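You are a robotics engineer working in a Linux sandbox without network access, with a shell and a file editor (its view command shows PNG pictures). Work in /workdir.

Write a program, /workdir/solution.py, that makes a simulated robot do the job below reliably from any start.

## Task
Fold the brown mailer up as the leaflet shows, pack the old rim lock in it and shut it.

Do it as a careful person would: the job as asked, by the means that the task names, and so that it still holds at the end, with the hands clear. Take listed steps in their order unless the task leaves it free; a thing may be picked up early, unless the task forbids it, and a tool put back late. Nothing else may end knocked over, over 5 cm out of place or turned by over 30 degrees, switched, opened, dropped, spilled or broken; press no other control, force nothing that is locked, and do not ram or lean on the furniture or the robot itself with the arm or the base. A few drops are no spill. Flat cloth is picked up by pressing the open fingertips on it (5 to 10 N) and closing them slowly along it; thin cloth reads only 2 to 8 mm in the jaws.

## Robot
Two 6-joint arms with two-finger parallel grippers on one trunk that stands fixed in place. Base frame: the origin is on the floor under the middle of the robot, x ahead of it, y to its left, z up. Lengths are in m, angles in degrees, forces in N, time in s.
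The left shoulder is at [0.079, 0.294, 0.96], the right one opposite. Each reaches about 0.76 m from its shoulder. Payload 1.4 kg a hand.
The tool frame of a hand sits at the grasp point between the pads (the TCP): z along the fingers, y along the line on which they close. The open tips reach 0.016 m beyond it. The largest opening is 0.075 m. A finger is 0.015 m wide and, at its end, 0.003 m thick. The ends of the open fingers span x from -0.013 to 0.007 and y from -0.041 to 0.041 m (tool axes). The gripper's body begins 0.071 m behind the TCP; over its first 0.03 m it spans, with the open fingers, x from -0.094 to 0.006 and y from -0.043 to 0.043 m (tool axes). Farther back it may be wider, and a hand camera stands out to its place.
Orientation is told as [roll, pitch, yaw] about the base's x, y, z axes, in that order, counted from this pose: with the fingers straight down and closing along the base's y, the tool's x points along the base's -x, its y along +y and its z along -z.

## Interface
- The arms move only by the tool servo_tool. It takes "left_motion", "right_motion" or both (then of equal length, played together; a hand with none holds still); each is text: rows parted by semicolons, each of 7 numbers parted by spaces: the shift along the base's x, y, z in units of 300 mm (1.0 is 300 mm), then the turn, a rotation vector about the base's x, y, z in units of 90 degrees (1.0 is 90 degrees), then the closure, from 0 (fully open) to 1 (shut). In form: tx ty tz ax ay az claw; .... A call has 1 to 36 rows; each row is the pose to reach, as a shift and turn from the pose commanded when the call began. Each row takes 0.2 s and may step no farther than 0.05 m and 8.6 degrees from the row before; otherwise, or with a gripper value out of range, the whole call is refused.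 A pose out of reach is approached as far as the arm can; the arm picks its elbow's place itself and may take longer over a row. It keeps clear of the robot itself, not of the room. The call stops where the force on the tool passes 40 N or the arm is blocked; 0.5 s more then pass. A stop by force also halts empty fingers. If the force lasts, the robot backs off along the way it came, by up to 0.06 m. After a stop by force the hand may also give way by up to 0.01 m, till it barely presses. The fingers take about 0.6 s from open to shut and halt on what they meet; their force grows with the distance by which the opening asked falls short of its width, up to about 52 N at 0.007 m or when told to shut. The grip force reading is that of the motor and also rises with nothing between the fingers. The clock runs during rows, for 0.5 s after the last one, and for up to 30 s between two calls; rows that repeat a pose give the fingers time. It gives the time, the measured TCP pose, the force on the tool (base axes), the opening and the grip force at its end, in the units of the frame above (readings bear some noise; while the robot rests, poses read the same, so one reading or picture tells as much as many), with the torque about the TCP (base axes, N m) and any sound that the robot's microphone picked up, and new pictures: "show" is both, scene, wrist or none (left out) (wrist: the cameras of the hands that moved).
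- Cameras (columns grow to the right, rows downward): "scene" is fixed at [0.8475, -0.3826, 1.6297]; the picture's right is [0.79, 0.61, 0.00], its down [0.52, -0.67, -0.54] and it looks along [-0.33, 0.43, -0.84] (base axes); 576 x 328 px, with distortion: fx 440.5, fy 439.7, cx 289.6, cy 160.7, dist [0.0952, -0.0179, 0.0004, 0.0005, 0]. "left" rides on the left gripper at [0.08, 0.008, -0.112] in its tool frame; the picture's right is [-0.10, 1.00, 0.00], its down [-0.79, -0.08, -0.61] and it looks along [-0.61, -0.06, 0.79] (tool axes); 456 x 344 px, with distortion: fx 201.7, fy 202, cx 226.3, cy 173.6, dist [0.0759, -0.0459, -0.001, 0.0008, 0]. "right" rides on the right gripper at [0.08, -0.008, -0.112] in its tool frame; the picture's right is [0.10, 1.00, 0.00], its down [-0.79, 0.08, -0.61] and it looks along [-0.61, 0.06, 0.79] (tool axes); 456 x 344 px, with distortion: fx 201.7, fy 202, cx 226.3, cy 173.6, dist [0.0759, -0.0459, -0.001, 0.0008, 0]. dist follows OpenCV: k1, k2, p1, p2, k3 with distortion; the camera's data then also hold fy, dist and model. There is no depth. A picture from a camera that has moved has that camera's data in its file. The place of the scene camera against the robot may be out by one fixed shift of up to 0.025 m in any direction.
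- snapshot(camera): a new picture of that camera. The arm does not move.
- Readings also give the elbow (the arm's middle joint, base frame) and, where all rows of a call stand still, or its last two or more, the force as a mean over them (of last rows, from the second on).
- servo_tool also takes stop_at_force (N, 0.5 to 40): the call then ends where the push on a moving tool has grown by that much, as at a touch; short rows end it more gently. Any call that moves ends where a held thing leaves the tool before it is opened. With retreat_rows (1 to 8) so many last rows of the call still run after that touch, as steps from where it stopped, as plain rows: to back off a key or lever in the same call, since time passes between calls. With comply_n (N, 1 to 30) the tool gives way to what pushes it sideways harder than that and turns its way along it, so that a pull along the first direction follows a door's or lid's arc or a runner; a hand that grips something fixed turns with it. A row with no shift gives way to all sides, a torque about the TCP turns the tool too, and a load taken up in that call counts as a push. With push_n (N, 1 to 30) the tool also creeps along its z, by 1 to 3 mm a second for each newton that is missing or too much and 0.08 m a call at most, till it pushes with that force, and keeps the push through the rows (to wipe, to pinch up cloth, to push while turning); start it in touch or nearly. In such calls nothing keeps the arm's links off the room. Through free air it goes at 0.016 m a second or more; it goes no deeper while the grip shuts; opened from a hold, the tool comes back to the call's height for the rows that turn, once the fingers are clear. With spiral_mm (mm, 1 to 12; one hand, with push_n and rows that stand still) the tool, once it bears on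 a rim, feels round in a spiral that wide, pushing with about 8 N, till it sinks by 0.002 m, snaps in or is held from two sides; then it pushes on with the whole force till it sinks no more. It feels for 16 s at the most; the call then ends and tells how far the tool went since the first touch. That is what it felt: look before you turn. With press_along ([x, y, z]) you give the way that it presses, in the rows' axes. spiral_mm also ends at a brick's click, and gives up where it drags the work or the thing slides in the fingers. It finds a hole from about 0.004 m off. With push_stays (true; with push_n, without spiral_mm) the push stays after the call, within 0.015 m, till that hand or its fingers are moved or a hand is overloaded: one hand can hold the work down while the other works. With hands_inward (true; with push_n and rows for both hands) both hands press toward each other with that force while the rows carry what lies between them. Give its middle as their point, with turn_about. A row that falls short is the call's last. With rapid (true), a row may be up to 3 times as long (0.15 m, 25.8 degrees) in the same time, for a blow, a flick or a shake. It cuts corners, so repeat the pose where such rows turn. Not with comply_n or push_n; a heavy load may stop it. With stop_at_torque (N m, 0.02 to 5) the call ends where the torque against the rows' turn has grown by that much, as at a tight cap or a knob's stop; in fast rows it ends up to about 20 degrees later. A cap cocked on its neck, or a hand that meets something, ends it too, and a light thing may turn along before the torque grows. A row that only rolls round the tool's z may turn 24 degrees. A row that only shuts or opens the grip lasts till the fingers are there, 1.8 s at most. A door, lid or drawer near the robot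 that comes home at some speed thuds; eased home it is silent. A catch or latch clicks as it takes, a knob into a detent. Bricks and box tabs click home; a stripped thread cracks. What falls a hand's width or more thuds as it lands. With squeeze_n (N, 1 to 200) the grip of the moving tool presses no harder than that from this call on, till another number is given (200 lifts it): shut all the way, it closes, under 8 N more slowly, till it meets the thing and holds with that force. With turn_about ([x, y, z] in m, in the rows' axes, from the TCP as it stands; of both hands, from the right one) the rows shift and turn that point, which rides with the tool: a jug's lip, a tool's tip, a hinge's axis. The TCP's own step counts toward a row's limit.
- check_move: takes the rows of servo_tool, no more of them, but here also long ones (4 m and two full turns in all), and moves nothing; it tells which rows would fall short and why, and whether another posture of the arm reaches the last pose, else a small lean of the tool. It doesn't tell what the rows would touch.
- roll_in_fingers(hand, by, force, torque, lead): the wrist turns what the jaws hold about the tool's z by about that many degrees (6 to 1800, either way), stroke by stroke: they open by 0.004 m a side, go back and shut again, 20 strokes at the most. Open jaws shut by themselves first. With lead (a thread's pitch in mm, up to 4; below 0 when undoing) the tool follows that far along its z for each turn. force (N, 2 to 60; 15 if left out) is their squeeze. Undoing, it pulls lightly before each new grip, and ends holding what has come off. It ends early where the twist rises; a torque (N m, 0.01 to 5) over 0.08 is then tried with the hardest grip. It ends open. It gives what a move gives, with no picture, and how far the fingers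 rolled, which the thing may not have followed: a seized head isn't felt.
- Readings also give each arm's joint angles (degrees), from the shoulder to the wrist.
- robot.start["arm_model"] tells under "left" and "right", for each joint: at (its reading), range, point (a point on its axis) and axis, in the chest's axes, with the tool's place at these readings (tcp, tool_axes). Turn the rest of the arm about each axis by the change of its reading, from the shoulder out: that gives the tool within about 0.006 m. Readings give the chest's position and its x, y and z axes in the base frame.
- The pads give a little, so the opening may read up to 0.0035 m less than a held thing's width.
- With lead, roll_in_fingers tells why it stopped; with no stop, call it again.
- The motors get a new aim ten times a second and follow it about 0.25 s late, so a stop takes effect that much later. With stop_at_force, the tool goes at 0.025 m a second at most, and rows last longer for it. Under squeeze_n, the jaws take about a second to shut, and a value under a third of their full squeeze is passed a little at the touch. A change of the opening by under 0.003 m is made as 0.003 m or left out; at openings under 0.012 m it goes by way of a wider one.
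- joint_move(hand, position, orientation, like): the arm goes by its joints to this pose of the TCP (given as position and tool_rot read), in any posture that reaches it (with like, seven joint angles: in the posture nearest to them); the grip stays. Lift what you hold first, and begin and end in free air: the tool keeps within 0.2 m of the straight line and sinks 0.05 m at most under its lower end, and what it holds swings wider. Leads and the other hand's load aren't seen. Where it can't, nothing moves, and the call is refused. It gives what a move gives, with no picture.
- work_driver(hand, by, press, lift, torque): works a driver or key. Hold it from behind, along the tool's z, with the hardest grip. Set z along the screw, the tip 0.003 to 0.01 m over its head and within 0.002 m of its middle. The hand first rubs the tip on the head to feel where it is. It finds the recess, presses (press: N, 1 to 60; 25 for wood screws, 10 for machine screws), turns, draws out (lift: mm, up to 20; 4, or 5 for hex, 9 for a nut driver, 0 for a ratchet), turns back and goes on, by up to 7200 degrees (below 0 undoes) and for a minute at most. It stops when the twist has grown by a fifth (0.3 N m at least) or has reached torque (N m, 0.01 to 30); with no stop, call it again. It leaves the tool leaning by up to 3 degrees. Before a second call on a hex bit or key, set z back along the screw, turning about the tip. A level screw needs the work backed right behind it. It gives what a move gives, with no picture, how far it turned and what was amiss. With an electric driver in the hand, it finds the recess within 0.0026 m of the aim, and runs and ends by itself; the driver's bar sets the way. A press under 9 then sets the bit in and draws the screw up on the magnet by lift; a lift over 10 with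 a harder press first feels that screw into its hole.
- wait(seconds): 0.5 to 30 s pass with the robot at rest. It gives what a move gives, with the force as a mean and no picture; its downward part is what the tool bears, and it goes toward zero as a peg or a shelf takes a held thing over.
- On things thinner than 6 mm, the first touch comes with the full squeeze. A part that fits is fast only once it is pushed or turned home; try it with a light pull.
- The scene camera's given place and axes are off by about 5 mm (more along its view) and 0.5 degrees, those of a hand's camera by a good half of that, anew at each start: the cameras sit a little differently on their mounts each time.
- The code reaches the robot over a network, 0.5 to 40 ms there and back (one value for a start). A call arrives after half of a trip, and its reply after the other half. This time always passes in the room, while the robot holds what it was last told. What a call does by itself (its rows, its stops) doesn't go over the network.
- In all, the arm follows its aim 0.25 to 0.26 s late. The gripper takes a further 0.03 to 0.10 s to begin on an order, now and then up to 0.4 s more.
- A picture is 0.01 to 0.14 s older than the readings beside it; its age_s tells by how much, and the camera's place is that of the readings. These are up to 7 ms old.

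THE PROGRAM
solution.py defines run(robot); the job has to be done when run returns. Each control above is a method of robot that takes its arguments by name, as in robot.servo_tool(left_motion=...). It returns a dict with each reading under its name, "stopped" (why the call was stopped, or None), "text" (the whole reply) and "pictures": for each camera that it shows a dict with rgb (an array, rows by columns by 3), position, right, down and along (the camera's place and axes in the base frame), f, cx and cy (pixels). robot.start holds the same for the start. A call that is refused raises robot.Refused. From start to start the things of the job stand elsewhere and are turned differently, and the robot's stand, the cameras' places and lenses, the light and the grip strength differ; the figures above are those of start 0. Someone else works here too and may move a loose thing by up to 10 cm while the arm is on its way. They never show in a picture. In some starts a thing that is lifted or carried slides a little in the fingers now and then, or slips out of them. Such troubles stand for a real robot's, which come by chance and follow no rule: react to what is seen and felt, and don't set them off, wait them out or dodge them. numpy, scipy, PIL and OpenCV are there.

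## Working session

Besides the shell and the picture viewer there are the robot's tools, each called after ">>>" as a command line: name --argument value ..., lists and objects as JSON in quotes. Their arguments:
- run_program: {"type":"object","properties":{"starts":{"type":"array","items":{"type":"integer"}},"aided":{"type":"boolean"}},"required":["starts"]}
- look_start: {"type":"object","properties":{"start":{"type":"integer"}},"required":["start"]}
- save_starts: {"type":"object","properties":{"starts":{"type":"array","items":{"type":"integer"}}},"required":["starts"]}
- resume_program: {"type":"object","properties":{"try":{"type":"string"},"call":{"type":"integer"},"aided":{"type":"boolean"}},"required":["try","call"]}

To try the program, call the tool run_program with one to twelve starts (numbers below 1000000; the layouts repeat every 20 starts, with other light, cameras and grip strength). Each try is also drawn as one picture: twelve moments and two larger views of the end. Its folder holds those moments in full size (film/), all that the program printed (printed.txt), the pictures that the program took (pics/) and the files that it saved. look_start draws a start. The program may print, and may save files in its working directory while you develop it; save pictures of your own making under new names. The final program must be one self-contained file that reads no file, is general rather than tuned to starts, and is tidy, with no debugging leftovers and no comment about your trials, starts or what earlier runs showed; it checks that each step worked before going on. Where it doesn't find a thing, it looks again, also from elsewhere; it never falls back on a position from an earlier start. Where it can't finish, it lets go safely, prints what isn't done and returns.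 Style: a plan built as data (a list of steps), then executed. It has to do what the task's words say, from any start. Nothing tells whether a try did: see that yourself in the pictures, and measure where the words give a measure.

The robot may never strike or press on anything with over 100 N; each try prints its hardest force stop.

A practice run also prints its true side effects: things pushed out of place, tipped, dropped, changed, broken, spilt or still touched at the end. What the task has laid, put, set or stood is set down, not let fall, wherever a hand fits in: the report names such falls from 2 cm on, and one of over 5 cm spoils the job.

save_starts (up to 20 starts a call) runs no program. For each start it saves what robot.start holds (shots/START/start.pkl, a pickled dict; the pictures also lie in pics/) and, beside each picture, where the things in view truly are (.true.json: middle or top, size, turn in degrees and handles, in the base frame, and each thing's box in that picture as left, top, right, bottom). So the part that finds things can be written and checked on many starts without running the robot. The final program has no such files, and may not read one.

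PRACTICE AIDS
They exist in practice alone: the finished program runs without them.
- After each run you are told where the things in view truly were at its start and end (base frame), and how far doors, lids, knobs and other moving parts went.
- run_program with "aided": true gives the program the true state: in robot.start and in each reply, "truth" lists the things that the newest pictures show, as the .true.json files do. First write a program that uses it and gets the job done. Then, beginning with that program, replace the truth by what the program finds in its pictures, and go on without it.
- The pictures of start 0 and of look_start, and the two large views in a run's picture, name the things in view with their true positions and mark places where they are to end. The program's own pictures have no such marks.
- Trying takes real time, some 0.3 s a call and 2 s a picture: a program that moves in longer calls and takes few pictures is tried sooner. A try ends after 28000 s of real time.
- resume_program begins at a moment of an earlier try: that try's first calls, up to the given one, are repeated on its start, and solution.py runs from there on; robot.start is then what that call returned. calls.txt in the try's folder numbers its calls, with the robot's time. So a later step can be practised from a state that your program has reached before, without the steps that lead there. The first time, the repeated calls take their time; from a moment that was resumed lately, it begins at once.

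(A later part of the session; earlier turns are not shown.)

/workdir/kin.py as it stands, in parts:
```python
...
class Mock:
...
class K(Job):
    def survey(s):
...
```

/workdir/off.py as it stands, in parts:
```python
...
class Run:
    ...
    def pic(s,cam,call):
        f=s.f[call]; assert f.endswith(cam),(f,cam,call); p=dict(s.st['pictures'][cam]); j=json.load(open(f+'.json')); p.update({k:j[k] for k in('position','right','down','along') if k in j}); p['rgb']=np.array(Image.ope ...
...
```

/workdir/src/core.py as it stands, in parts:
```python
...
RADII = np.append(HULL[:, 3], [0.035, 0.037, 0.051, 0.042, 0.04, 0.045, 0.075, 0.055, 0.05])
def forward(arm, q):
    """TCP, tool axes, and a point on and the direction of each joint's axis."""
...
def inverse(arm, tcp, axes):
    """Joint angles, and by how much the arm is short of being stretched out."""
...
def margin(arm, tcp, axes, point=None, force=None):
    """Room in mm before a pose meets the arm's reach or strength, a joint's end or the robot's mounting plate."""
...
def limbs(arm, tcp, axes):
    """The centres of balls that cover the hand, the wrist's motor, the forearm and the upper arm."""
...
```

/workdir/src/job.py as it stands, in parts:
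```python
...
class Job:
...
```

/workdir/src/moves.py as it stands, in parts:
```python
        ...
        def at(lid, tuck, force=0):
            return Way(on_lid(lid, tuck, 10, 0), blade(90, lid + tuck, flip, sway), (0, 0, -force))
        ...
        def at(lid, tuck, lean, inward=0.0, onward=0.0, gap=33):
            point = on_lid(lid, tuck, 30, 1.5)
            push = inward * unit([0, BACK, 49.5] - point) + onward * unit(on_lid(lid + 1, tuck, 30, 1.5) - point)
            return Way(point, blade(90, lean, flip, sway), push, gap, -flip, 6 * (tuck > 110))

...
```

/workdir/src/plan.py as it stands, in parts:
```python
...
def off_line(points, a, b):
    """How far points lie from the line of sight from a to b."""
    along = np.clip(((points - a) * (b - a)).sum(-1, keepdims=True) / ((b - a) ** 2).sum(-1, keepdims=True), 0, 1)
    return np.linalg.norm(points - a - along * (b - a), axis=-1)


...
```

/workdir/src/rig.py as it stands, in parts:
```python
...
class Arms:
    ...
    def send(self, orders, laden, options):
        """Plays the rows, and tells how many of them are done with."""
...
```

```bash
cd /workdir && cat src/eye.py; cat o.sh tr.sh kin.py kall.sh
```

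```text
# ---------------------------------------------------------------- seeing

CAMERAS = ('left', 'right', 'scene')
ERRORS = {'hand': [0.6, 0.6, 0.6, 2, 2.5, 3, 3, 3, 3, 0.35, 0.35, 0.35], 'scene': [1] * 6 + [15] * 3 + [0.6] * 3}
PLAY = {'hand': [0.08, 0.12, 0.12, 0.4, 0.35, 0.35] + [0.4] * 3 + [0.05] * 3, 'scene': [1] * 6 + [0.3] * 3 + [0.02] * 3}


def lattice(*ranges, count=4):
    return np.array(list(itertools.product(*(np.linspace(low, high, count) for low, high in ranges)))) / 1000


def solids(arm, tcp, axes, gap):
    """Clouds of points whose hulls cover an arm: its links first, then its hand."""
    joints = forward(arm, inverse(arm, tcp, axes)[0])[2]
    links = [(joints[k:k + 2, None] + lattice(*[(-42, 42)] * 3, count=2)).reshape(-1, 3) for k in range(4)]
    parts = [lattice((-94, 8), (-62, 62), (-101, -69)), lattice((-85, 0), (-40, 40), (-215, -101))]
    parts += [np.vstack([lattice((-7, 8), (gap / 2 - 1, gap / 2 + 4), (17, 17)),
                         lattice((-94, 8), (gap / 2 - 1, gap / 2 + 27), (-71, -71))]) * (1, s, 1) for s in (1, -1)]
    return links + [tcp + part @ axes.T for part in [lattice((0, 110), (-22, 22), (-145, -97))] + parts]


def sample(layer, pixels, outside=np.nan):
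    flat = np.nan_to_num(pixels, nan=-9).astype(np.float32).reshape(-1, 2)
    rows = np.vstack([flat, np.zeros((-len(flat) % 1000, 2), np.float32)]).reshape(-1, 1000, 2)
    return cv2.remap(layer, rows, None, cv2.INTER_LINEAR, borderValue=outside).ravel()[:len(flat)].reshape(pixels.shape[:-1])


def axes_of(picture):
    return Rotation.from_matrix(np.column_stack([picture['right'], picture['down'], picture['along']])).as_matrix()


class View:
    """One picture, where its camera stood, and what its pixels look like."""

    def __init__(self, camera, picture, mount, errors):
        self.camera, self.picture, self.mount = camera, picture, mount
        self.kind, self.play = 'hand' if mount else 'scene', np.zeros(12)
        if mount:
            tool = axes_of(picture) @ mount[1].T
            self.joints = inverse(camera, picture['position'] - tool @ mount[0], tool)[0]
        self.stand = self.corrected(errors)
        rgb = cv2.GaussianBlur(picture['rgb'].astype(np.float32), (0, 0), 0.7)
        red, blue, self.light = rgb[..., 0], rgb[..., 2], rgb.max(-1)
        brown = (red - blue) / (red + blue + 30)
        cast = np.median(np.append(brown[(self.light > 70) & (brown < 0.17)], 0.06))
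        self.warm = red * (1 - cast) - blue * (1 + cast)
        self.brown = np.clip((self.warm / (red + blue + 30) - 0.05) / 0.12, 0, 1)
        self.hidden = np.zeros(red.shape, np.uint8)

    def corrected(self, errors):
        """The camera's place and axes, given the errors of the arm's six joints and of the camera's mount."""
        errors, place, axes = errors + self.play, np.array(self.picture['position']), axes_of(self.picture)
        if self.mount:
            tcp, tool = forward(self.camera, self.joints + errors[:6])[:2]
            place, axes = tcp + tool @ self.mount[0], tool @ self.mount[1]
        return place + axes @ errors[6:9] / 1000, axes @ turn(errors[9:])

    def project(self, points, stand=None):
        place, axes = stand or self.stand
        lens, local = self.picture, (points - place) @ axes
        flat = local[..., :2] / np.where(local[..., 2:] > 0.015, local[..., 2:], np.nan)
        (x, y), (k1, k2, p1, p2, k3) = np.moveaxis(flat, -1, 0), lens['dist']
        r = np.minimum(x * x + y * y, 2.2)
        scale = 1 + r * (k1 + r * (k2 + r * k3)) + 2 * (p1 * y + p2 * x)
        return np.stack([lens['f'] * (x * scale + p2 * r) + lens['cx'], lens['fy'] * (y * scale + p1 * r) + lens['cy']], -1)

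    def hulls(self, clouds):
        mask = np.zeros_like(self.hidden)
        for pixels in map(self.project, clouds):
            pixels = np.clip(pixels[np.isfinite(pixels[:, 0])], -9999, 9999)
            if len(pixels) > 2:
                cv2.fillConvexPoly(mask, cv2.convexHull(pixels.round().astype(np.int32)), 1)
        return mask

    def outline(self, faces):
        mask = np.zeros_like(self.hidden)
        for pixels in map(self.project, faces):
            if np.isfinite(pixels).all():
                cv2.fillPoly(mask, [(16 * np.clip(pixels, -9999, 9999)).round().astype(np.int32)], 1, shift=4)
        return mask

    def layer(self, look, screens=()):
        """How much each pixel looks 'brown', 'grey', 'white' or like 'iron', from 0 to 1; not a number where hidden.

        The lock's iron is told from a shadow by the bright specks on it."""
        hidden = self.hidden | cv2.dilate(self.outline(screens), np.ones((7, 7), np.uint8))
        layer = {'brown': self.brown, 'grey': 1 - self.brown, 'white': (self.shade() + 0.3) / 0.8 * (1 - self.brown)}.get(look)
        if look == 'iron':
            solid = cv2.morphologyEx(self.shade(), cv2.MORPH_OPEN, cv2.getStructuringElement(cv2.MORPH_ELLIPSE, (11, 11)))
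            specks = np.clip(self.shade() - solid - 0.3, 0, 0.4) * (solid < -0.4) * (hidden == 0)
            layer = -solid / 1.7 * np.minimum(200 * cv2.GaussianBlur(specks, (0, 0), 11), 1)
        return np.where(hidden, np.nan, np.clip(layer, 0, 1)).astype(np.float32)

    def shade(self):
        """The logarithm of each pixel's brightness against that of the table."""
        usual = np.median(np.append(self.light[(self.brown < 0.3) & (self.hidden == 0) & (self.light > 60)], 110))
        return np.log((self.light + 5) / (usual + 5)).astype(np.float32)

    def evidence(self, edge, leaflet, target):
        """For each pixel, the area in square mm that speaks for card being there (above 0) or against it."""
        (place, axes), lens = self.stand, self.picture
        y, x = np.indices(self.hidden.shape)
        rays = np.dstack([(x - lens['cx']) / lens['f'], (y - lens['cy']) / lens['fy'], np.ones(x.shape)]) @ axes.T
        spots = place[:2] + rays[..., :2] * (TABLE - place[2]) / np.minimum(rays[..., 2:], -0.05)
        plain = (np.abs(spots @ edge[:2] - edge[2] - 0.3) < 0.29) & (self.outline(leaflet.shown()) == 0)
        weights = np.where(self.brown > 0.5, plain, -1.0 * (self.shade() > -0.7)) * (self.hidden == 0)
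        return (weights * (1000 * math.dist(place, target) / lens['f']) ** 2).astype(np.float32)

    def silhouette(self, rims, faces):
        """The edge points that should show against the background: their indices, pixels and outward normals."""
        at, along, out, off = np.moveaxis(self.project(rims), 1, 0)
        normal = (along - at)[:, ::-1] * (1, -1)
        normal /= np.linalg.norm(normal, axis=1, keepdims=True) + 1e-9
        normal *= np.sign(((out - at) * normal).sum(1, keepdims=True))
        at = at + normal * np.abs(((off - at) * normal).sum(1, keepdims=True)) * CARD / 2
        probes = at[:, None] + normal[:, None] * [[-3], [2], [4]]
        covered, hidden = (sample(mask.astype(np.float32), probes, 1) for mask in (self.outline(faces), self.hidden))
        shown = np.flatnonzero((covered[:, 1:].max(1) < 0.3) & (covered[:, 0] > 0.5) & (hidden.max(1) < 0.1))
        return shown, at[shown], normal[shown]

    def shift(self, at, normal, most=36):
        """The shift in pixels that lays these edge points best onto the card's outline."""
        steps, layer = np.arange(-most, most + 1, 3), self.layer('brown')
        shifts = np.stack(np.meshgrid(steps, steps), -1).reshape(-1, 1, 2)
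        contrast = sample(layer, at + shifts - 4 * normal) - sample(layer, at + shifts + 4 * normal)
        return shifts[np.argmax(np.nansum(contrast, 1) - 0.02 * np.abs(shifts).sum((1, 2)))]

    def edges(self, at, normal, reach):
        """How far along each normal the card ends, in pixels; not a number where it is not seen to."""
        steps = np.arange(-reach - 2.5, reach + 2.6, 0.5)
        line = at[:, None] + normal[:, None] * steps[:, None]
        warm, brown, steps = sample(self.warm, line), sample(self.layer('brown'), line), steps[5:-5]
        drop = np.nan_to_num(np.maximum(warm[:, 3:-7] - warm[:, 7:-3], 0) * (brown[:, :-10] - brown[:, 10:] > 0.55))
        peak = steps[np.argmax(drop * (1 - 0.5 * (steps / reach) ** 2), 1)]
        weight = drop ** 3 * (np.abs(steps - peak[:, None]) < 1.6)
        return np.where(weight.any(1), weight @ steps / (weight.sum(1) + 1e-9), np.nan)


def contrast(layers, pairs, poses, most=1.0):
    """For each pose, by how much the inner points of the pairs stand out from the outer ones, on average."""
    total, count = np.zeros(len(poses)), np.zeros(len(poses))
    for (view, layer), first in itertools.product(layers, range(0, len(poses), 2000)):
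        some = slice(first, first + 2000)
        values = sample(layer, view.project(placed(pairs.reshape(-1, 3), poses[some])))
        steps = np.clip(values[:, ::2] - values[:, 1::2], -most, most) / most
        total[some] += np.nansum(steps, 1)
        count[some] += np.isfinite(steps).sum(1)
    return total / (count + len(pairs) / 2)


def search(views, look, thing, centre, spans, step, allowed=None, screens=()):
    """The pose within `spans` of `centre` where a thing's outline fits the pictures best, and how well."""
    layers, size = [(view, view.layer(look, screens)) for view in views], np.abs(thing.pairs(0)[..., :2]).max()
    steps = np.array([step, step, np.degrees(1.3 * step / size)])
    while True:
        lines = [np.linspace(-span, span, 2 * math.ceil(span / one) + 1) for span, one in zip(spans, steps)]
        poses = centre + np.stack(np.meshgrid(*lines), -1).reshape(-1, 3)
        poses = poses[allowed(poses)] if allowed and allowed(poses).any() else poses
        scores = contrast(layers, thing.pairs(max(900 * steps[0], 4), 3 if len(poses) > 3000 else 1), poses,
                          0.3 if look == 'iron' else 1)
        centre, spans, steps = poses[scores.argmax()], 1.2 * steps, steps / 2.5
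        if steps[0] < 0.0008:
            return centre, scores.max()


def cover(views, look, thing, screens=()):
    """For each picture that shows enough of a thing, how much its silhouette has its look."""
    values = [view.layer(look, screens)[view.outline(thing.shown()) > 0] for view in views]
    return [np.nanmean(some) for some in values if np.isfinite(some).sum() > max(60, len(some) / 3)]


def agreement(maps, thing):
    """The area of card in the thing's silhouettes, less the area there that is plainly not card."""
    faces = thing.shown()
    return sum(float(cv2.sumElems(weights * view.outline(faces))[0]) for view, weights in maps)


def scan(maps, thing, name, angles):
    """Sets a crease to the angle that agrees best with the pictures, favouring the angle that it has."""
    usual, scores = thing[name], []
    for angle in (usual, *angles):
        thing[name] = angle
        scores.append(agreement(maps, thing) - 5 * abs(angle - usual))
    thing[name] = (usual, *angles)[np.argmax(scores)]


def table_edge(views, near):
    """The table's edge between the robot and a point on the table, as its inward normal and its offset."""
    layers, angle, gap = [(view, view.layer('grey')) for view in views], np.degrees(np.arctan2(near[1], near[0])), 0.13
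    for turns, gaps, inset in ((80, 0.17, 0.012), (5, 0.016, 0.005), (1, 0.004, 0.003)):
        angles, gaps = (a.ravel() for a in np.meshgrid(angle + turns * np.linspace(-1, 1, 41), gap + gaps * np.linspace(-1, 1, 29)))
        pairs = np.array([[(s * inset, along, TABLE) for s in (1, -1)] for along in np.linspace(-0.3, 0.35, 60)])
        best = contrast(layers, pairs, np.column_stack([near[:2] - gaps[:, None] * np.transpose(cs(angles)), angles])).argmax()
        angle, gap = angles[best], gaps[best]
    return np.array([*cs(angle), near[:2] @ cs(angle) - gap])


class Eyes:
    """Takes pictures and fits the mailer to them, along with the errors of the arms and of the cameras."""

    def __init__(self, arms):
        self.arms, self.errors, self.mounts = arms, np.zeros((3, 12)), {}
        self.sureness = np.diag(np.ravel([ERRORS['hand'], ERRORS['hand'], ERRORS['scene']]) ** -2.0)
        for arm in SIDE:
            (tcp, axes), picture = arms.reading(arm), arms.robot.start['pictures'][arm]
            self.mounts[arm] = axes.T @ (picture['position'] - tcp), axes.T @ axes_of(picture)

    def view(self, camera):
        picture = self.arms.robot.snapshot(camera=camera)['pictures'][camera]
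        view = View(camera, picture, self.mounts.get(camera), self.errors[CAMERAS.index(camera)])
        clouds = [lattice((-60, 155), (-430, 430), (803, 857), count=6)]
        for arm in SIDE:
            if arm != camera:
                clouds += solids(arm, *self.arms.pose(arm), self.arms.width(arm))
            else:
                tool = view.stand[1] @ view.mount[1].T
                clouds += solids(arm, view.stand[0] - tool @ view.mount[0], tool, self.arms.width(arm))[5:]
        view.hidden = cv2.dilate(view.hulls(clouds), np.ones((9, 9), np.uint8))
        return view

    def fit(self, views, thing, doubt, reaches=(12, 9, 6, 4, 3, 3), rough=(), learn=False):
        """Refines the thing's state, each part by about its `doubt`. Tells how much of the outline each view shows."""
        size, prior = len(thing.state), np.r_[thing.state, self.errors.ravel(), np.zeros(12 * len(views))]
        sureness = np.diag(np.r_[doubt, np.ones(36), np.ravel([PLAY[view.kind] for view in views])] ** -2.0)
        sureness[size:size + 36, size:size + 36] = self.sureness
        guess = prior + np.r_[np.zeros(size + 36), np.ravel([view.play for view in views])]
        for reach in reaches:
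            rows = self.linearise(views, thing, guess, reach, rough if reach == reaches[0] else ())
            slopes, misses = (np.concatenate(parts) for parts in zip(*rows))
            slopes, misses, step = slopes[np.isfinite(misses)], misses[np.isfinite(misses)], np.zeros(len(guess))
            for scale in (reach, reach / 2, reach / 4, reach / 4):
                weighted = slopes.T / (1 + ((misses - slopes @ step) / scale) ** 2) / max(reach / 2.5, 1.5) ** 2
                total = weighted @ slopes + sureness
                step = np.linalg.solve(total, weighted @ misses + sureness @ (prior - guess))
            guess = guess + step
        thing.state = guess[:size]
        if learn:
            self.errors = guess[size:size + 36].reshape(3, 12)
            self.sureness = np.linalg.inv(np.linalg.inv(total)[size:size + 36, size:size + 36])
            self.arms.offset.update(zip(SIDE, self.errors[:2, :6]))
        return np.array([((np.abs(misses - slopes @ step) < 1.5).sum(), len(misses)) for slopes, misses in rows])

    def linearise(self, views, thing, guess, reach, rough):
        """For each view: how its edge points move with each unknown, and how far they are from the card's edge."""
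        size, rows = len(thing.state), []
        rims, faces = np.concatenate(thing.parts(thing.rims, guess[:size])), thing.parts(thing.faces, guess[:size])
        centres = [some[:, 0] for some in thing.rims]
        nudged = np.array([np.concatenate(thing.parts(centres, guess[:size] + nudge)) for nudge in 0.1 * np.eye(size)])
        for k, view in enumerate(views):
            shared, own = size + 12 * CAMERAS.index(view.camera), size + 36 + 12 * k
            errors, view.play = guess[shared:shared + 12], guess[own:own + 12]
            view.stand = view.corrected(errors)
            shown, at, normal = view.silhouette(rims, faces)
            slopes, misses = np.zeros((len(shown), len(guess))), np.zeros(0)
            if len(shown):
                moved = [*view.project(nudged[:, shown])] + [view.project(rims[shown, 0], view.corrected(errors + nudge))
                                                            for nudge in 0.1 * np.eye(12)]
                moved = np.nan_to_num(((moved - view.project(rims[shown, 0])) * normal).sum(-1).T) / 0.1
                slopes[:, :size] = moved[:, :size]
                slopes[:, shared:shared + 12] = slopes[:, own:own + 12] = moved[:, size:]
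                shift = view.shift(at, normal) if view in rough else np.zeros(2)
                misses = view.edges(at + shift, normal, reach) + (normal * shift).sum(1)
            rows.append((slopes, misses))
        return rows
# short log of a run: o.sh NNN
for d in runs/$1*; do echo "== $d"; grep -v "^MARK\|^   lock .* True\|^ \[\[\|^survey\|look [0-9]* err([-0-9 ]*) cov[.0-9]* $" $d/out.txt | cut -c1-${2:-130} | sed 's/the commanded pose is now the measured one//'; done
# tr.sh run from to [grep]
awk -v a=$2 -v b=$3 '/^  [0-9]+ t/ && $1>=a && $1<=b' runs/$1*/trace.txt | grep -e "${4:-.}" | sed 's/ t[0-9]* box/ /; s/^  //' | cut -c1-150
# kinematic mock of the whole job over layouts
from lib import *
from scipy.spatial.transform import Rotation as Rot
R0=np.diag([-1.,1.,-1.])
class Mock:
    class Refused(Exception): pass
    def __init__(s,i): s.start=start(i); s.cur=dict(s.start); s.calls=0; s.hold=0.002
    def servo_tool(s,**k):
        r=dict(s.cur); r['stopped']=None; r['text']=''; s.calls+=1
        for h in('left','right'):
            if h+'_motion' in k:
                A=np.array([[float(x) for x in row.split()] for row in k[h+'_motion'].split(';')]); assert len(A)<=36
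                D=np.vstack([np.zeros(7),A]); assert np.linalg.norm(np.diff(D[:,:3],axis=0),axis=1).max()*.3<=.05
                Q=Rot.from_rotvec(D[:,3:6]*np.pi/2); assert np.degrees((Q[1:]*Q[:-1].inv()).magnitude()).max()<=8.6
                r[h+'_position']=np.array(r[h+'_position'])+A[-1,:3]*.3; r[h+'_tool_rot']=(Q[-1]*Rot.from_euler('xyz',r[h+'_tool_rot'],degrees=True)).as_euler('xyz',degrees=True); r[h+'_width']=max(.075*(1-A[-1,6]),s.hold); n=len(A)
        r['time']+=n*.2+.5; s.cur=r; return r
LAY=pickle.load(open('layouts.pkl','rb'))
LOCKS={0:(.684,-.074,-79),1:(.599,.351,-3),2:(.532,.282,160),3:(.588,-.172,35),4:(.548,-.125,168),5:(.527,-.156,-155),6:(.625,-.109,-138),7:(.539,-.122,-48),8:(.545,.376,-109),9:(.599,.306,164),10:(.535,-.128,63),11:(.64,-.132,96),12:(.513,-.032,-102),13:(.537,-.188,-57),14:(.609,-.003,-24),15:(.59,.274,-154),16:(.563,.015,61),17:(.524,.013,-128),18:(.569,-.189,-48),19:(.607,-.176,1)}
class K(Job):
    def survey(s):
        m=truth(s.i)['brown mailer']; s.mailer.pose=(*m['centre'][:2],m['yaw']); s.edge,s.leaflet.pose=LAY[s.i]; s.lock.pose=LOCKS[s.i]; s.o=[]; s.looks=0; s.warn=[]; s.surveyed=True
        for arm in SIDE: s.perch(arm)
        go=s.arms.go
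        def go2(paths,**k):
            for h,w in paths.items():
                w=[w] if isinstance(w,Way) else w; m=room(h,[a.slack() for a in w],(0,0,0))[0]; o=s.arms.aim[OTHER[h]]
                c=arms_apart(*(stack(w),(o.tcp,o.axes))[::SIDE[h]]).min()
                if m<-2: s.o.append('!m%.0f'%m)
                if c<-3: s.o.append('!c%.0f'%c)
            go(paths,**k)
        s.arms.go=go2; s.arms.settle=lambda arm:None; s.arms.track=lambda paths,within=0,**k:(go2(paths,**k),0)[1]; s.eyes.view=lambda *a:None
    def look(s,*a,**k): s.looks+=1; return []
    def find_lock(s): pass
    def spot_lock(s,*a): return True
    def carry(s,o,route,end):
        s.o.append('[%s%d %.0f %.0f %.0f]'%(''.join(a[0] for a in o),len(route),*(end*[100,100,1])[:2],wrap(end[2]))); Job.carry(s,o,route,end)
    def station(s,steps):
        r=Job.station(s,steps); s.o.append('%d%s%.0f'%(r[0].stage,r[1][0],r[0].rank(s,s.mailer.pose[None])[0,1])); s.robot.hold=.056 if isinstance(r[0],Pack) else .002; return r
    def pack(s,*a): Job.pack(s,*a); s.robot.hold=.002
    def let_go(s): s.o.append('LETGO'); raise KeyError
for st in PLAN:
    if st.play is Job.pack: st.play=K.pack
rt=Planner.route
def rt2(s,*a):
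    r=rt(s,*a)
    if r[1]<5: J.o.append('!r%.0f'%r[1])
    return r
Planner.route=rt2
if __name__=='__main__':
  for i in map(int,sys.argv[1:]):
    t=time.time(); J=K(Mock(i%20)); J.i=i%20; LOCKS[0]=(.712,.02,-80) if i==20 else LOCKS[0]; J.eyes.view=lambda *a:None; J.survey()
    if i>=20: pass
    try: J.work_off(PLAN)
    except KeyError: pass
    print(i,' '.join(J.o),'| t%.0f cpu%.0f calls%d looks%d'%(J.robot.cur['time'],time.time()-t,J.robot.calls,J.looks),flush=True)
export OMP_NUM_THREADS=1 OPENBLAS_NUM_THREADS=1; python kin.py 0 1 2 3 4 5 6 7 8 9 > /tmp/k0.txt 2>&1 & python kin.py 10 11 12 13 14 15 16 17 18 19 > /tmp/k1.txt 2>&1; wait; cat /tmp/k0.txt /tmp/k1.txt | sed 's/calls.*//'
```

```bash
cd /workdir && ls runs | tail -8; grep -h "out of reach" runs/07[0-2]*/out.txt | cut -c1-170 | head -30; cat off.py; cat lib.py; ls runs/072_start2*
```

```text
068_start3
069_start3
070_start3
071_start3
072_start0
072_start2
072_start3
072_start9
    487 left hand out of reach, approached as far as the arm can: row 29 (row 29: the arm would meet the other arm; short by 0.039 m and 4
TROUBLE 487 a pose was out of reach
    498 left hand out of reach, approached as far as the arm can: row 27 (row 27: the arm would meet the other arm; short by 0.029 m and 3
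TROUBLE 498 a pose was out of reach
    499 left hand out of reach, approached as far as the arm can: row 1 (row 1: the arm would meet the other arm; short by 0.016 m and 1.0
    500 left hand out of reach, approached as far as the arm can: row 1 (row 1: the arm would meet the other arm; short by 0.04 m and 2.0 
    508 right hand out of reach, approached as far as the arm can: row 7 (row 7: the arm would meet the other arm; short by 0.003 m and 0.
    511 left hand out of reach, approached as far as the arm can: row 1 (row 1: the arm would meet the other arm; short by 0.048 m and 7.0
TROUBLE 511 a pose was out of reach
    512 left hand out of reach, approached as far as the arm can: row 1 (row 1: the arm would meet the other arm; short by 0.042 m and 7.0
    523 left hand out of reach, approached as far as the arm can: row 1 (row 1: the arm would meet the other arm; short by 0.049 m and 7.0
TROUBLE 523 a pose was out of reach
    524 left hand out of reach, approached as far as the arm can: row 1 (row 1: the arm would meet the other arm; short by 0.024 m and 5.0
    525 left hand out of reach, approached as far as the arm can: row 1 (row 1: the arm would meet the other arm; short by 0.027 m and 2.0
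    536 left hand out of reach, approached as far as the arm can: row 1 (row 1: the arm would meet the other arm; short by 0.04 m and 7.0 
TROUBLE 536 a pose was out of reach
    537 left hand out of reach, approached as far as the arm can: row 1 (row 1: the arm would meet the other arm; short by 0.024 m and 4.0
    538 left hand out of reach, approached as far as the arm can: row 1 (row 1: the arm would meet the other arm; short by 0.025 m and 2.0
    539 right hand out of reach, approached as far as the arm can: row 11 (row 11: the arm would meet the other arm; short by 0.003 m and 
    540 right hand out of reach, approached as far as the arm can: row 1 (row 1: the arm would meet the other arm; short by 0.004 m and 0.
    548 right hand out of reach, approached as far as the arm can: row 1 (row 1: the arm would meet the other arm; short by 0.004 m and 0.
    549 right hand out of reach, approached as far as the arm can: row 1 (row 1: the arm would meet the other arm; short by 0.004 m and 0.
    550 right hand out of reach, approached as far as the arm can: row 1 (row 1: the arm would meet the other arm; short by 0.004 m and 0.
    551 right hand out of reach, approached as far as the arm can: row 1 (row 1: the arm would meet the other arm; short by 0.004 m and 0.
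    552 right hand out of reach, approached as far as the arm can: row 1 (row 1: the arm would meet the other arm; short by 0.004 m and 0.
    553 right hand out of reach, approached as far as the arm can: row 1 (row 1: the arm would meet the other arm; short by 0.004 m and 0.
    554 right hand out of reach, approached as far as the arm can: row 1 (row 1: the arm would meet the other arm; short by 0.003 m and 0.
TROUBLE 554 a pose was out of reach
    555 left hand out of reach, approached as far as the arm can: row 1 (row 1: the arm would meet the other arm; short by 0.025 m and 1.0
    556 left hand out of reach, approached as far as the arm can: row 1 (row 1: the arm would meet the other arm; short by 0.025 m and 1.0
from lib import *
import glob,json
from PIL import Image
class Run:
    def __init__(s,d):
        s.d=glob.glob('/workdir/runs/'+d+'*')[0]; s.L=pickle.load(open(s.d+'/log.pkl','rb')); s.st=pickle.load(open(sorted(glob.glob(s.d+'/m*.pkl'))[0],'rb'))['start']
        s.J=Job(R(s.st)); calls=[int(l.split()[0]) for l in open(s.d+'/calls.txt') if 'snapshot' in l]
        s.f=dict(zip(calls,sorted([f[:-4] for f in glob.glob(s.d+'/pics/*.png') if '/000_' not in f],key=lambda f:int(f.split('/')[-1].split('_')[0]))))
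    def pic(s,cam,call):
        f=s.f[call]; assert f.endswith(cam),(f,cam,call); p=dict(s.st['pictures'][cam]); j=json.load(open(f+'.json')); p.update({k:j[k] for k in('position','right','down','along') if k in j}); p['rgb']=np.array(Image.open(f+'.png').convert('RGB')); return p
    def at(s,rec,state='after'):
        J=s.J; J.arms.last=rec['last']; J.eyes.errors=rec['errors']; J.eyes.sureness=rec['sureness']; J.arms.offset.update(zip(SIDE,rec['errors'][:2,:6])); J.edge=rec['edge']
        J.mailer.state=rec[state].copy(); J.lock.state=rec['lock'].copy(); J.leaflet.state=rec['leaflet'].copy()
        vs=[]
        for c,n in rec['calls']:
            J.arms.robot.snapshot=lambda camera:{'pictures':{c:s.pic(c,n)}}; vs.append(J.eyes.view(c))
        return vs
import util,time,pickle,sys
from util import truth,start,save,grid
for f in ('core','rig','card','eye','plan','moves','job'): exec(compile(open('/workdir/src/%s.py'%f).read(),'/workdir/src/%s.py'%f,'exec'))
class R:
    def __init__(s,st): s.start=st
def draw(view,things=(),edge=None,cols=((0,255,0),(0,255,255),(255,0,255))):
    im=view.picture['rgb'].copy(); im[view.hidden>0]=im[view.hidden>0]*[.6,.6,.6]+[0,0,50]
    for t,c in zip(things,cols):
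        for f in t.shown():
            p=view.project(f)
            if np.isfinite(p).all(): cv2.polylines(im,[(16*p.clip(-9999,9999)).astype(np.int32)],True,c,1,cv2.LINE_AA,4)
    if edge is not None:
        P=np.array([[*(edge[:2]*edge[2]+t*np.array([-edge[1],edge[0]])),TABLE] for t in np.arange(-.8,.8,.02)])
        for p in view.project(P):
            if np.isfinite(p).all() and abs(p).max()<999: cv2.circle(im,tuple(p.round().astype(int).tolist()),1,(255,0,0),-1)
    return im
calls.txt
film
film.png
log.pkl
looks
m0.pkl
m117.pkl
m144.pkl
m177.pkl
m20.pkl
m227.pkl
m271.pkl
m294.pkl
m320.pkl
m346.pkl
m378.pkl
m429.pkl
m43.pkl
m464.pkl
m491.pkl
m518.pkl
m542.pkl
m580.pkl
m612.pkl
out.txt
pics
printed.txt
solution.py
trace.txt
```

```bash
cd /workdir && grep -H "out of reach" runs/0[4-7]*/out.txt | grep -v "other arm" | cut -c1-170 | sed 's/hand out of reach, approached as far as the arm can//; s/runs.//; s/.out.txt//' | head -40; grep -n -B1 -A1 "^ *[0-9]\? \|^ *1[0-9] " runs/072_start2*/calls.txt | cut -c1-150 | head -24
```

```text
061_start3:TROUBLE 27 a pose was out of reach
061_start3:    69 left : row 3 (row 3: joint 6 at its end (1 is at the shoulder); short by 0.008 
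063_start3:    387 left : row 5 (row 5: joint 4 at its end (1 is at the shoulder); short by 0.005 
063_start3:    388 left : row 1 (row 1: joint 4 at its end (1 is at the shoulder); short by 0.019 
063_start3:    400 left : row 2 (row 2: the arm would meet the robot's body; short by 0.009 m and 
063_start3:    401 left : row 1 (row 1: the arm would meet the robot's body; short by 0.019 m and 
063_start3:TROUBLE 401 a pose was out of reach
063_start3:    403 left : row 4 (row 4: joint 4 at its end (1 is at the shoulder); short by 0.013 
063_start3:    404 left : row 1 (row 1: joint 4 at its end (1 is at the shoulder); short by 0.028 
063_start3:    405 left : row 1 (row 1: joint 4 at its end (1 is at the shoulder); short by 0.042 
063_start3:    416 left : row 2 (row 2: the arm would meet the robot's body; short by 0.008 m and 
063_start3:    417 left : row 1 (row 1: the arm would meet the robot's body; short by 0.018 m and 
063_start3:TROUBLE 417 a pose was out of reach
063_start3:    419 left : row 4 (row 4: joint 4 at its end (1 is at the shoulder); short by 0.013 
063_start3:    420 left : row 1 (row 1: joint 4 at its end (1 is at the shoulder); short by 0.028 
063_start3:    421 left : row 1 (row 1: joint 4 at its end (1 is at the shoulder); short by 0.042 
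065_start0:TROUBLE 150 a pose was out of reach
067_start2:    12 right : row 5 (row 5: the arm would meet the robot's body; short by 0.008 m and
067_start2:    13 right : row 1 (row 1: the arm would meet the robot's body; short by 0.019 m and
067_start2:TROUBLE a pose was out of reach
067_start9:    6 left : row 11 (row 11: the arm would meet the robot's body; short by 0.004 m an
067_start9:    18 left : row 24 (row 24: the arm would meet the robot's body; short by 0.007 m an
072_start0:TROUBLE 487 a pose was out of reach
072_start0:TROUBLE 498 a pose was out of reach
072_start0:TROUBLE 511 a pose was out of reach
072_start0:TROUBLE 523 a pose was out of reach
072_start0:TROUBLE 536 a pose was out of reach
072_start0:TROUBLE 554 a pose was out of reach
072_start0:TROUBLE 571 a pose was out of reach
072_start0:TROUBLE 585 a pose was out of reach
072_start2:    9 left : row 16 (row 16: the arm would meet the robot's body; short by 0.008 m an
072_start2:    10 left : row 1 (row 1: the arm would meet the robot's body; short by 0.015 m and 
072_start2:    11 left : row 1 (row 1: the arm would meet the robot's body; short by 0.023 m and 
072_start2:TROUBLE 11 a pose was out of reach
072_start2:    14 left : row 6 (row 6: joint 4 at its end (1 is at the shoulder); short by 0.016 
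072_start9:    19 left : row 24 (row 24: the arm would meet the robot's body; short by 0.008 m an
072_start9:    570 left : row 24 (row 24: the arm would meet the robot's body; short by 0.001 m an
1:1 0.1 s snapshot
2:2 0.1 s snapshot
3:3 0.2 s snapshot
4:4 9.4 s servo_tool
5:5 15.9 s servo_tool
6:6 15.9 s snapshot
7:7 15.9 s snapshot
8:8 16.0 s snapshot
9:9 21.6 s servo_tool
10:10 22.4 s servo_tool
11:11 23.1 s servo_tool
12:12 24.2 s servo_tool
13:13 25.0 s servo_tool
14:14 26.7 s servo_tool
15:15 27.4 s servo_tool
16:16 28.2 s servo_tool
17:17 29.9 s servo_tool
18:18 34.6 s servo_tool
19:19 35.4 s joint_move
20-20 42.3 s servo_tool
```

```bash
cd /workdir && cat > /tmp/rp.py <<'E'
from off import *
import kin
for d,call,row in (('072_start2',9,16),('072_start9',19,24)):
    r=Run(d); M=kin.Mock(0); M.start=r.st; M.cur=dict(r.st); n=[0]; J=Job(M); J.arms.settle=lambda a:None
    fs=iter(sorted(r.f))
    def snap(camera):
        c=next(fs); n[0]=c
        for rec in r.L:
            if rec['calls'][0][1]==c: J.arms.last=dict(rec['last'],stopped=None,text='')
        return {'pictures':{camera:r.pic(camera,c)}}
    M.snapshot=snap; send=J.arms.send
    def s2(o,l,k):
        n[0]+=1
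        if n[0]==call:
            for h,rows in o.items():
                for i in range(max(row-5,0),min(row+3,len(rows)),2):
                    t,a,_=rows[i]; q=inverse(h,t,a)[0]; print(d,h,i+1,len(rows),q.round(0),t.round(3),margin(h,t,a).round(0),'wrist',forward(h,q)[2][4].round(3),'knuckle',forward(h,q)[2][3].round(3),'motor',limbs(h,t,a)[11].round(3))
            raise KeyError
        return send(o,l,k)
    J.arms.send=s2
    try: J.survey()
    except KeyError: pass
E
PYTHONPATH=. python /tmp/rp.py
```

```text
Traceback (most recent call last):
  File "/tmp/rp.py", line 1, in <module>
    from off import *
  File "/workdir/off.py", line 1, in <module>
    from lib import *
  File "/workdir/lib.py", line 1, in <module>
    import util,time,pickle,sys
  File "/workdir/util.py", line 1, in <module>
    import numpy as np, cv2, pickle, json
ModuleNotFoundError: No module named 'cv2'
```

```bash
cd /workdir && echo $PYTHONPATH; PYTHONPATH=.:$PYTHONPATH python /tmp/rp.py
```

```text
072_start2 left 12 27 [-30. -16. 133.  71.  63.   5.] [0.203 0.29  0.944] 20.0 wrist [0.218 0.391 1.081] knuckle [0.227 0.397 1.155] motor [0.277 0.425 1.064]
072_start2 left 14 27 [-30. -14. 134.  70.  63.  -6.] [0.197 0.298 0.933] 19.0 wrist [0.223 0.393 1.074] knuckle [0.234 0.399 1.147] motor [0.282 0.426 1.055]
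072_start2 left 16 27 [-29. -12. 134.  69.  64. -18.] [0.194 0.306 0.923] 18.0 wrist [0.226 0.393 1.067] knuckle [0.239 0.4   1.14 ] motor [0.285 0.426 1.046]
072_start2 left 18 27 [-30. -10. 134.  68.  65. -30.] [0.193 0.317 0.913] 18.0 wrist [0.229 0.397 1.061] knuckle [0.242 0.405 1.133] motor [0.287 0.43  1.039]
072_start9 left 20 24 [-26. -46. 128.  79.  76.  17.] [0.172 0.297 1.002] 22.0 wrist [0.139 0.339 1.165] knuckle [0.117 0.328 1.235] motor [0.2   0.37  1.181]
072_start9 left 22 24 [-26. -54. 132.  79.  77.  28.] [0.165 0.286 0.996] 21.0 wrist [0.117 0.328 1.156] knuckle [0.092 0.315 1.225] motor [0.178 0.357 1.177]
072_start9 left 24 24 [-25. -61. 136.  79.  78.  39.] [0.16  0.278 0.989] 13.0 wrist [0.098 0.318 1.145] knuckle [0.068 0.304 1.211] motor [0.158 0.346 1.169]
```

```bash
cd /workdir && cat > /tmp/rp2.py <<'E'
from lib import *
for q in ([-30,-16,133,71,63,5],[-30,-14,134,70,63,-6],[-29,-12,134,69,64,-18],[-30,-10,134,68,65,-30],[-26,-46,128,79,76,17],[-26,-54,132,79,77,28],[-25,-61,136,79,78,39]):
    t,a,o,_=forward('left',np.array(q,float)); at=limbs('left',t,a)[:13]
    d=off_line(at,np.array([.06,.3,.85]),np.array([.06,.3,.96]))-RADII[:13]
    u=off_line(at,o[1],o[2])-RADII[:13]
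    print(q,'base',d.argmin(),round(d.min()*1000),at[d.argmin()].round(3),'upper',u.argmin(),round(u.min()*1000),at[u.argmin()].round(3))
E
python /tmp/rp2.py; ls dev | head -50
```

```text
[-30, -16, 133, 71, 63, 5] base 7 102 [0.118 0.298 1.066] upper 7 46 [0.118 0.298 1.066]
[-30, -14, 134, 70, 63, -6] base 7 84 [0.107 0.318 1.049] upper 7 32 [0.107 0.318 1.049]
[-29, -12, 134, 69, 64, -18] base 7 76 [0.103 0.342 1.033] upper 7 36 [0.103 0.342 1.033]
[-30, -10, 134, 68, 65, -30] base 7 80 [0.102 0.37  1.017] upper 7 53 [0.102 0.37  1.017]
[-26, -46, 128, 79, 76, 17] base 1 112 [0.172 0.306 1.03 ] upper 7 66 [0.065 0.249 1.094]
[-26, -54, 132, 79, 77, 28] base 9 97 [0.109 0.323 1.055] upper 7 80 [0.062 0.224 1.084]
[-25, -61, 136, 79, 78, 39] base 9 77 [0.096 0.308 1.041] upper 9 67 [0.096 0.308 1.041]
base.py
card.py
core.py
dbg.py
e1.py
e10.py
e11.py
e12.py
e13.py
e14.py
e15.py
e16.py
e17.py
e18.py
e19.py
e2.py
e20.py
e21.py
e22.py
e23.py
e24.py
e25.py
e26.py
e27.py
e3.py
e4.py
e5.py
e6.py
e7.py
e8.py
e9.py
kin.py
lib0.py
lib1.py
moves.py
plan.py
rig.py
```

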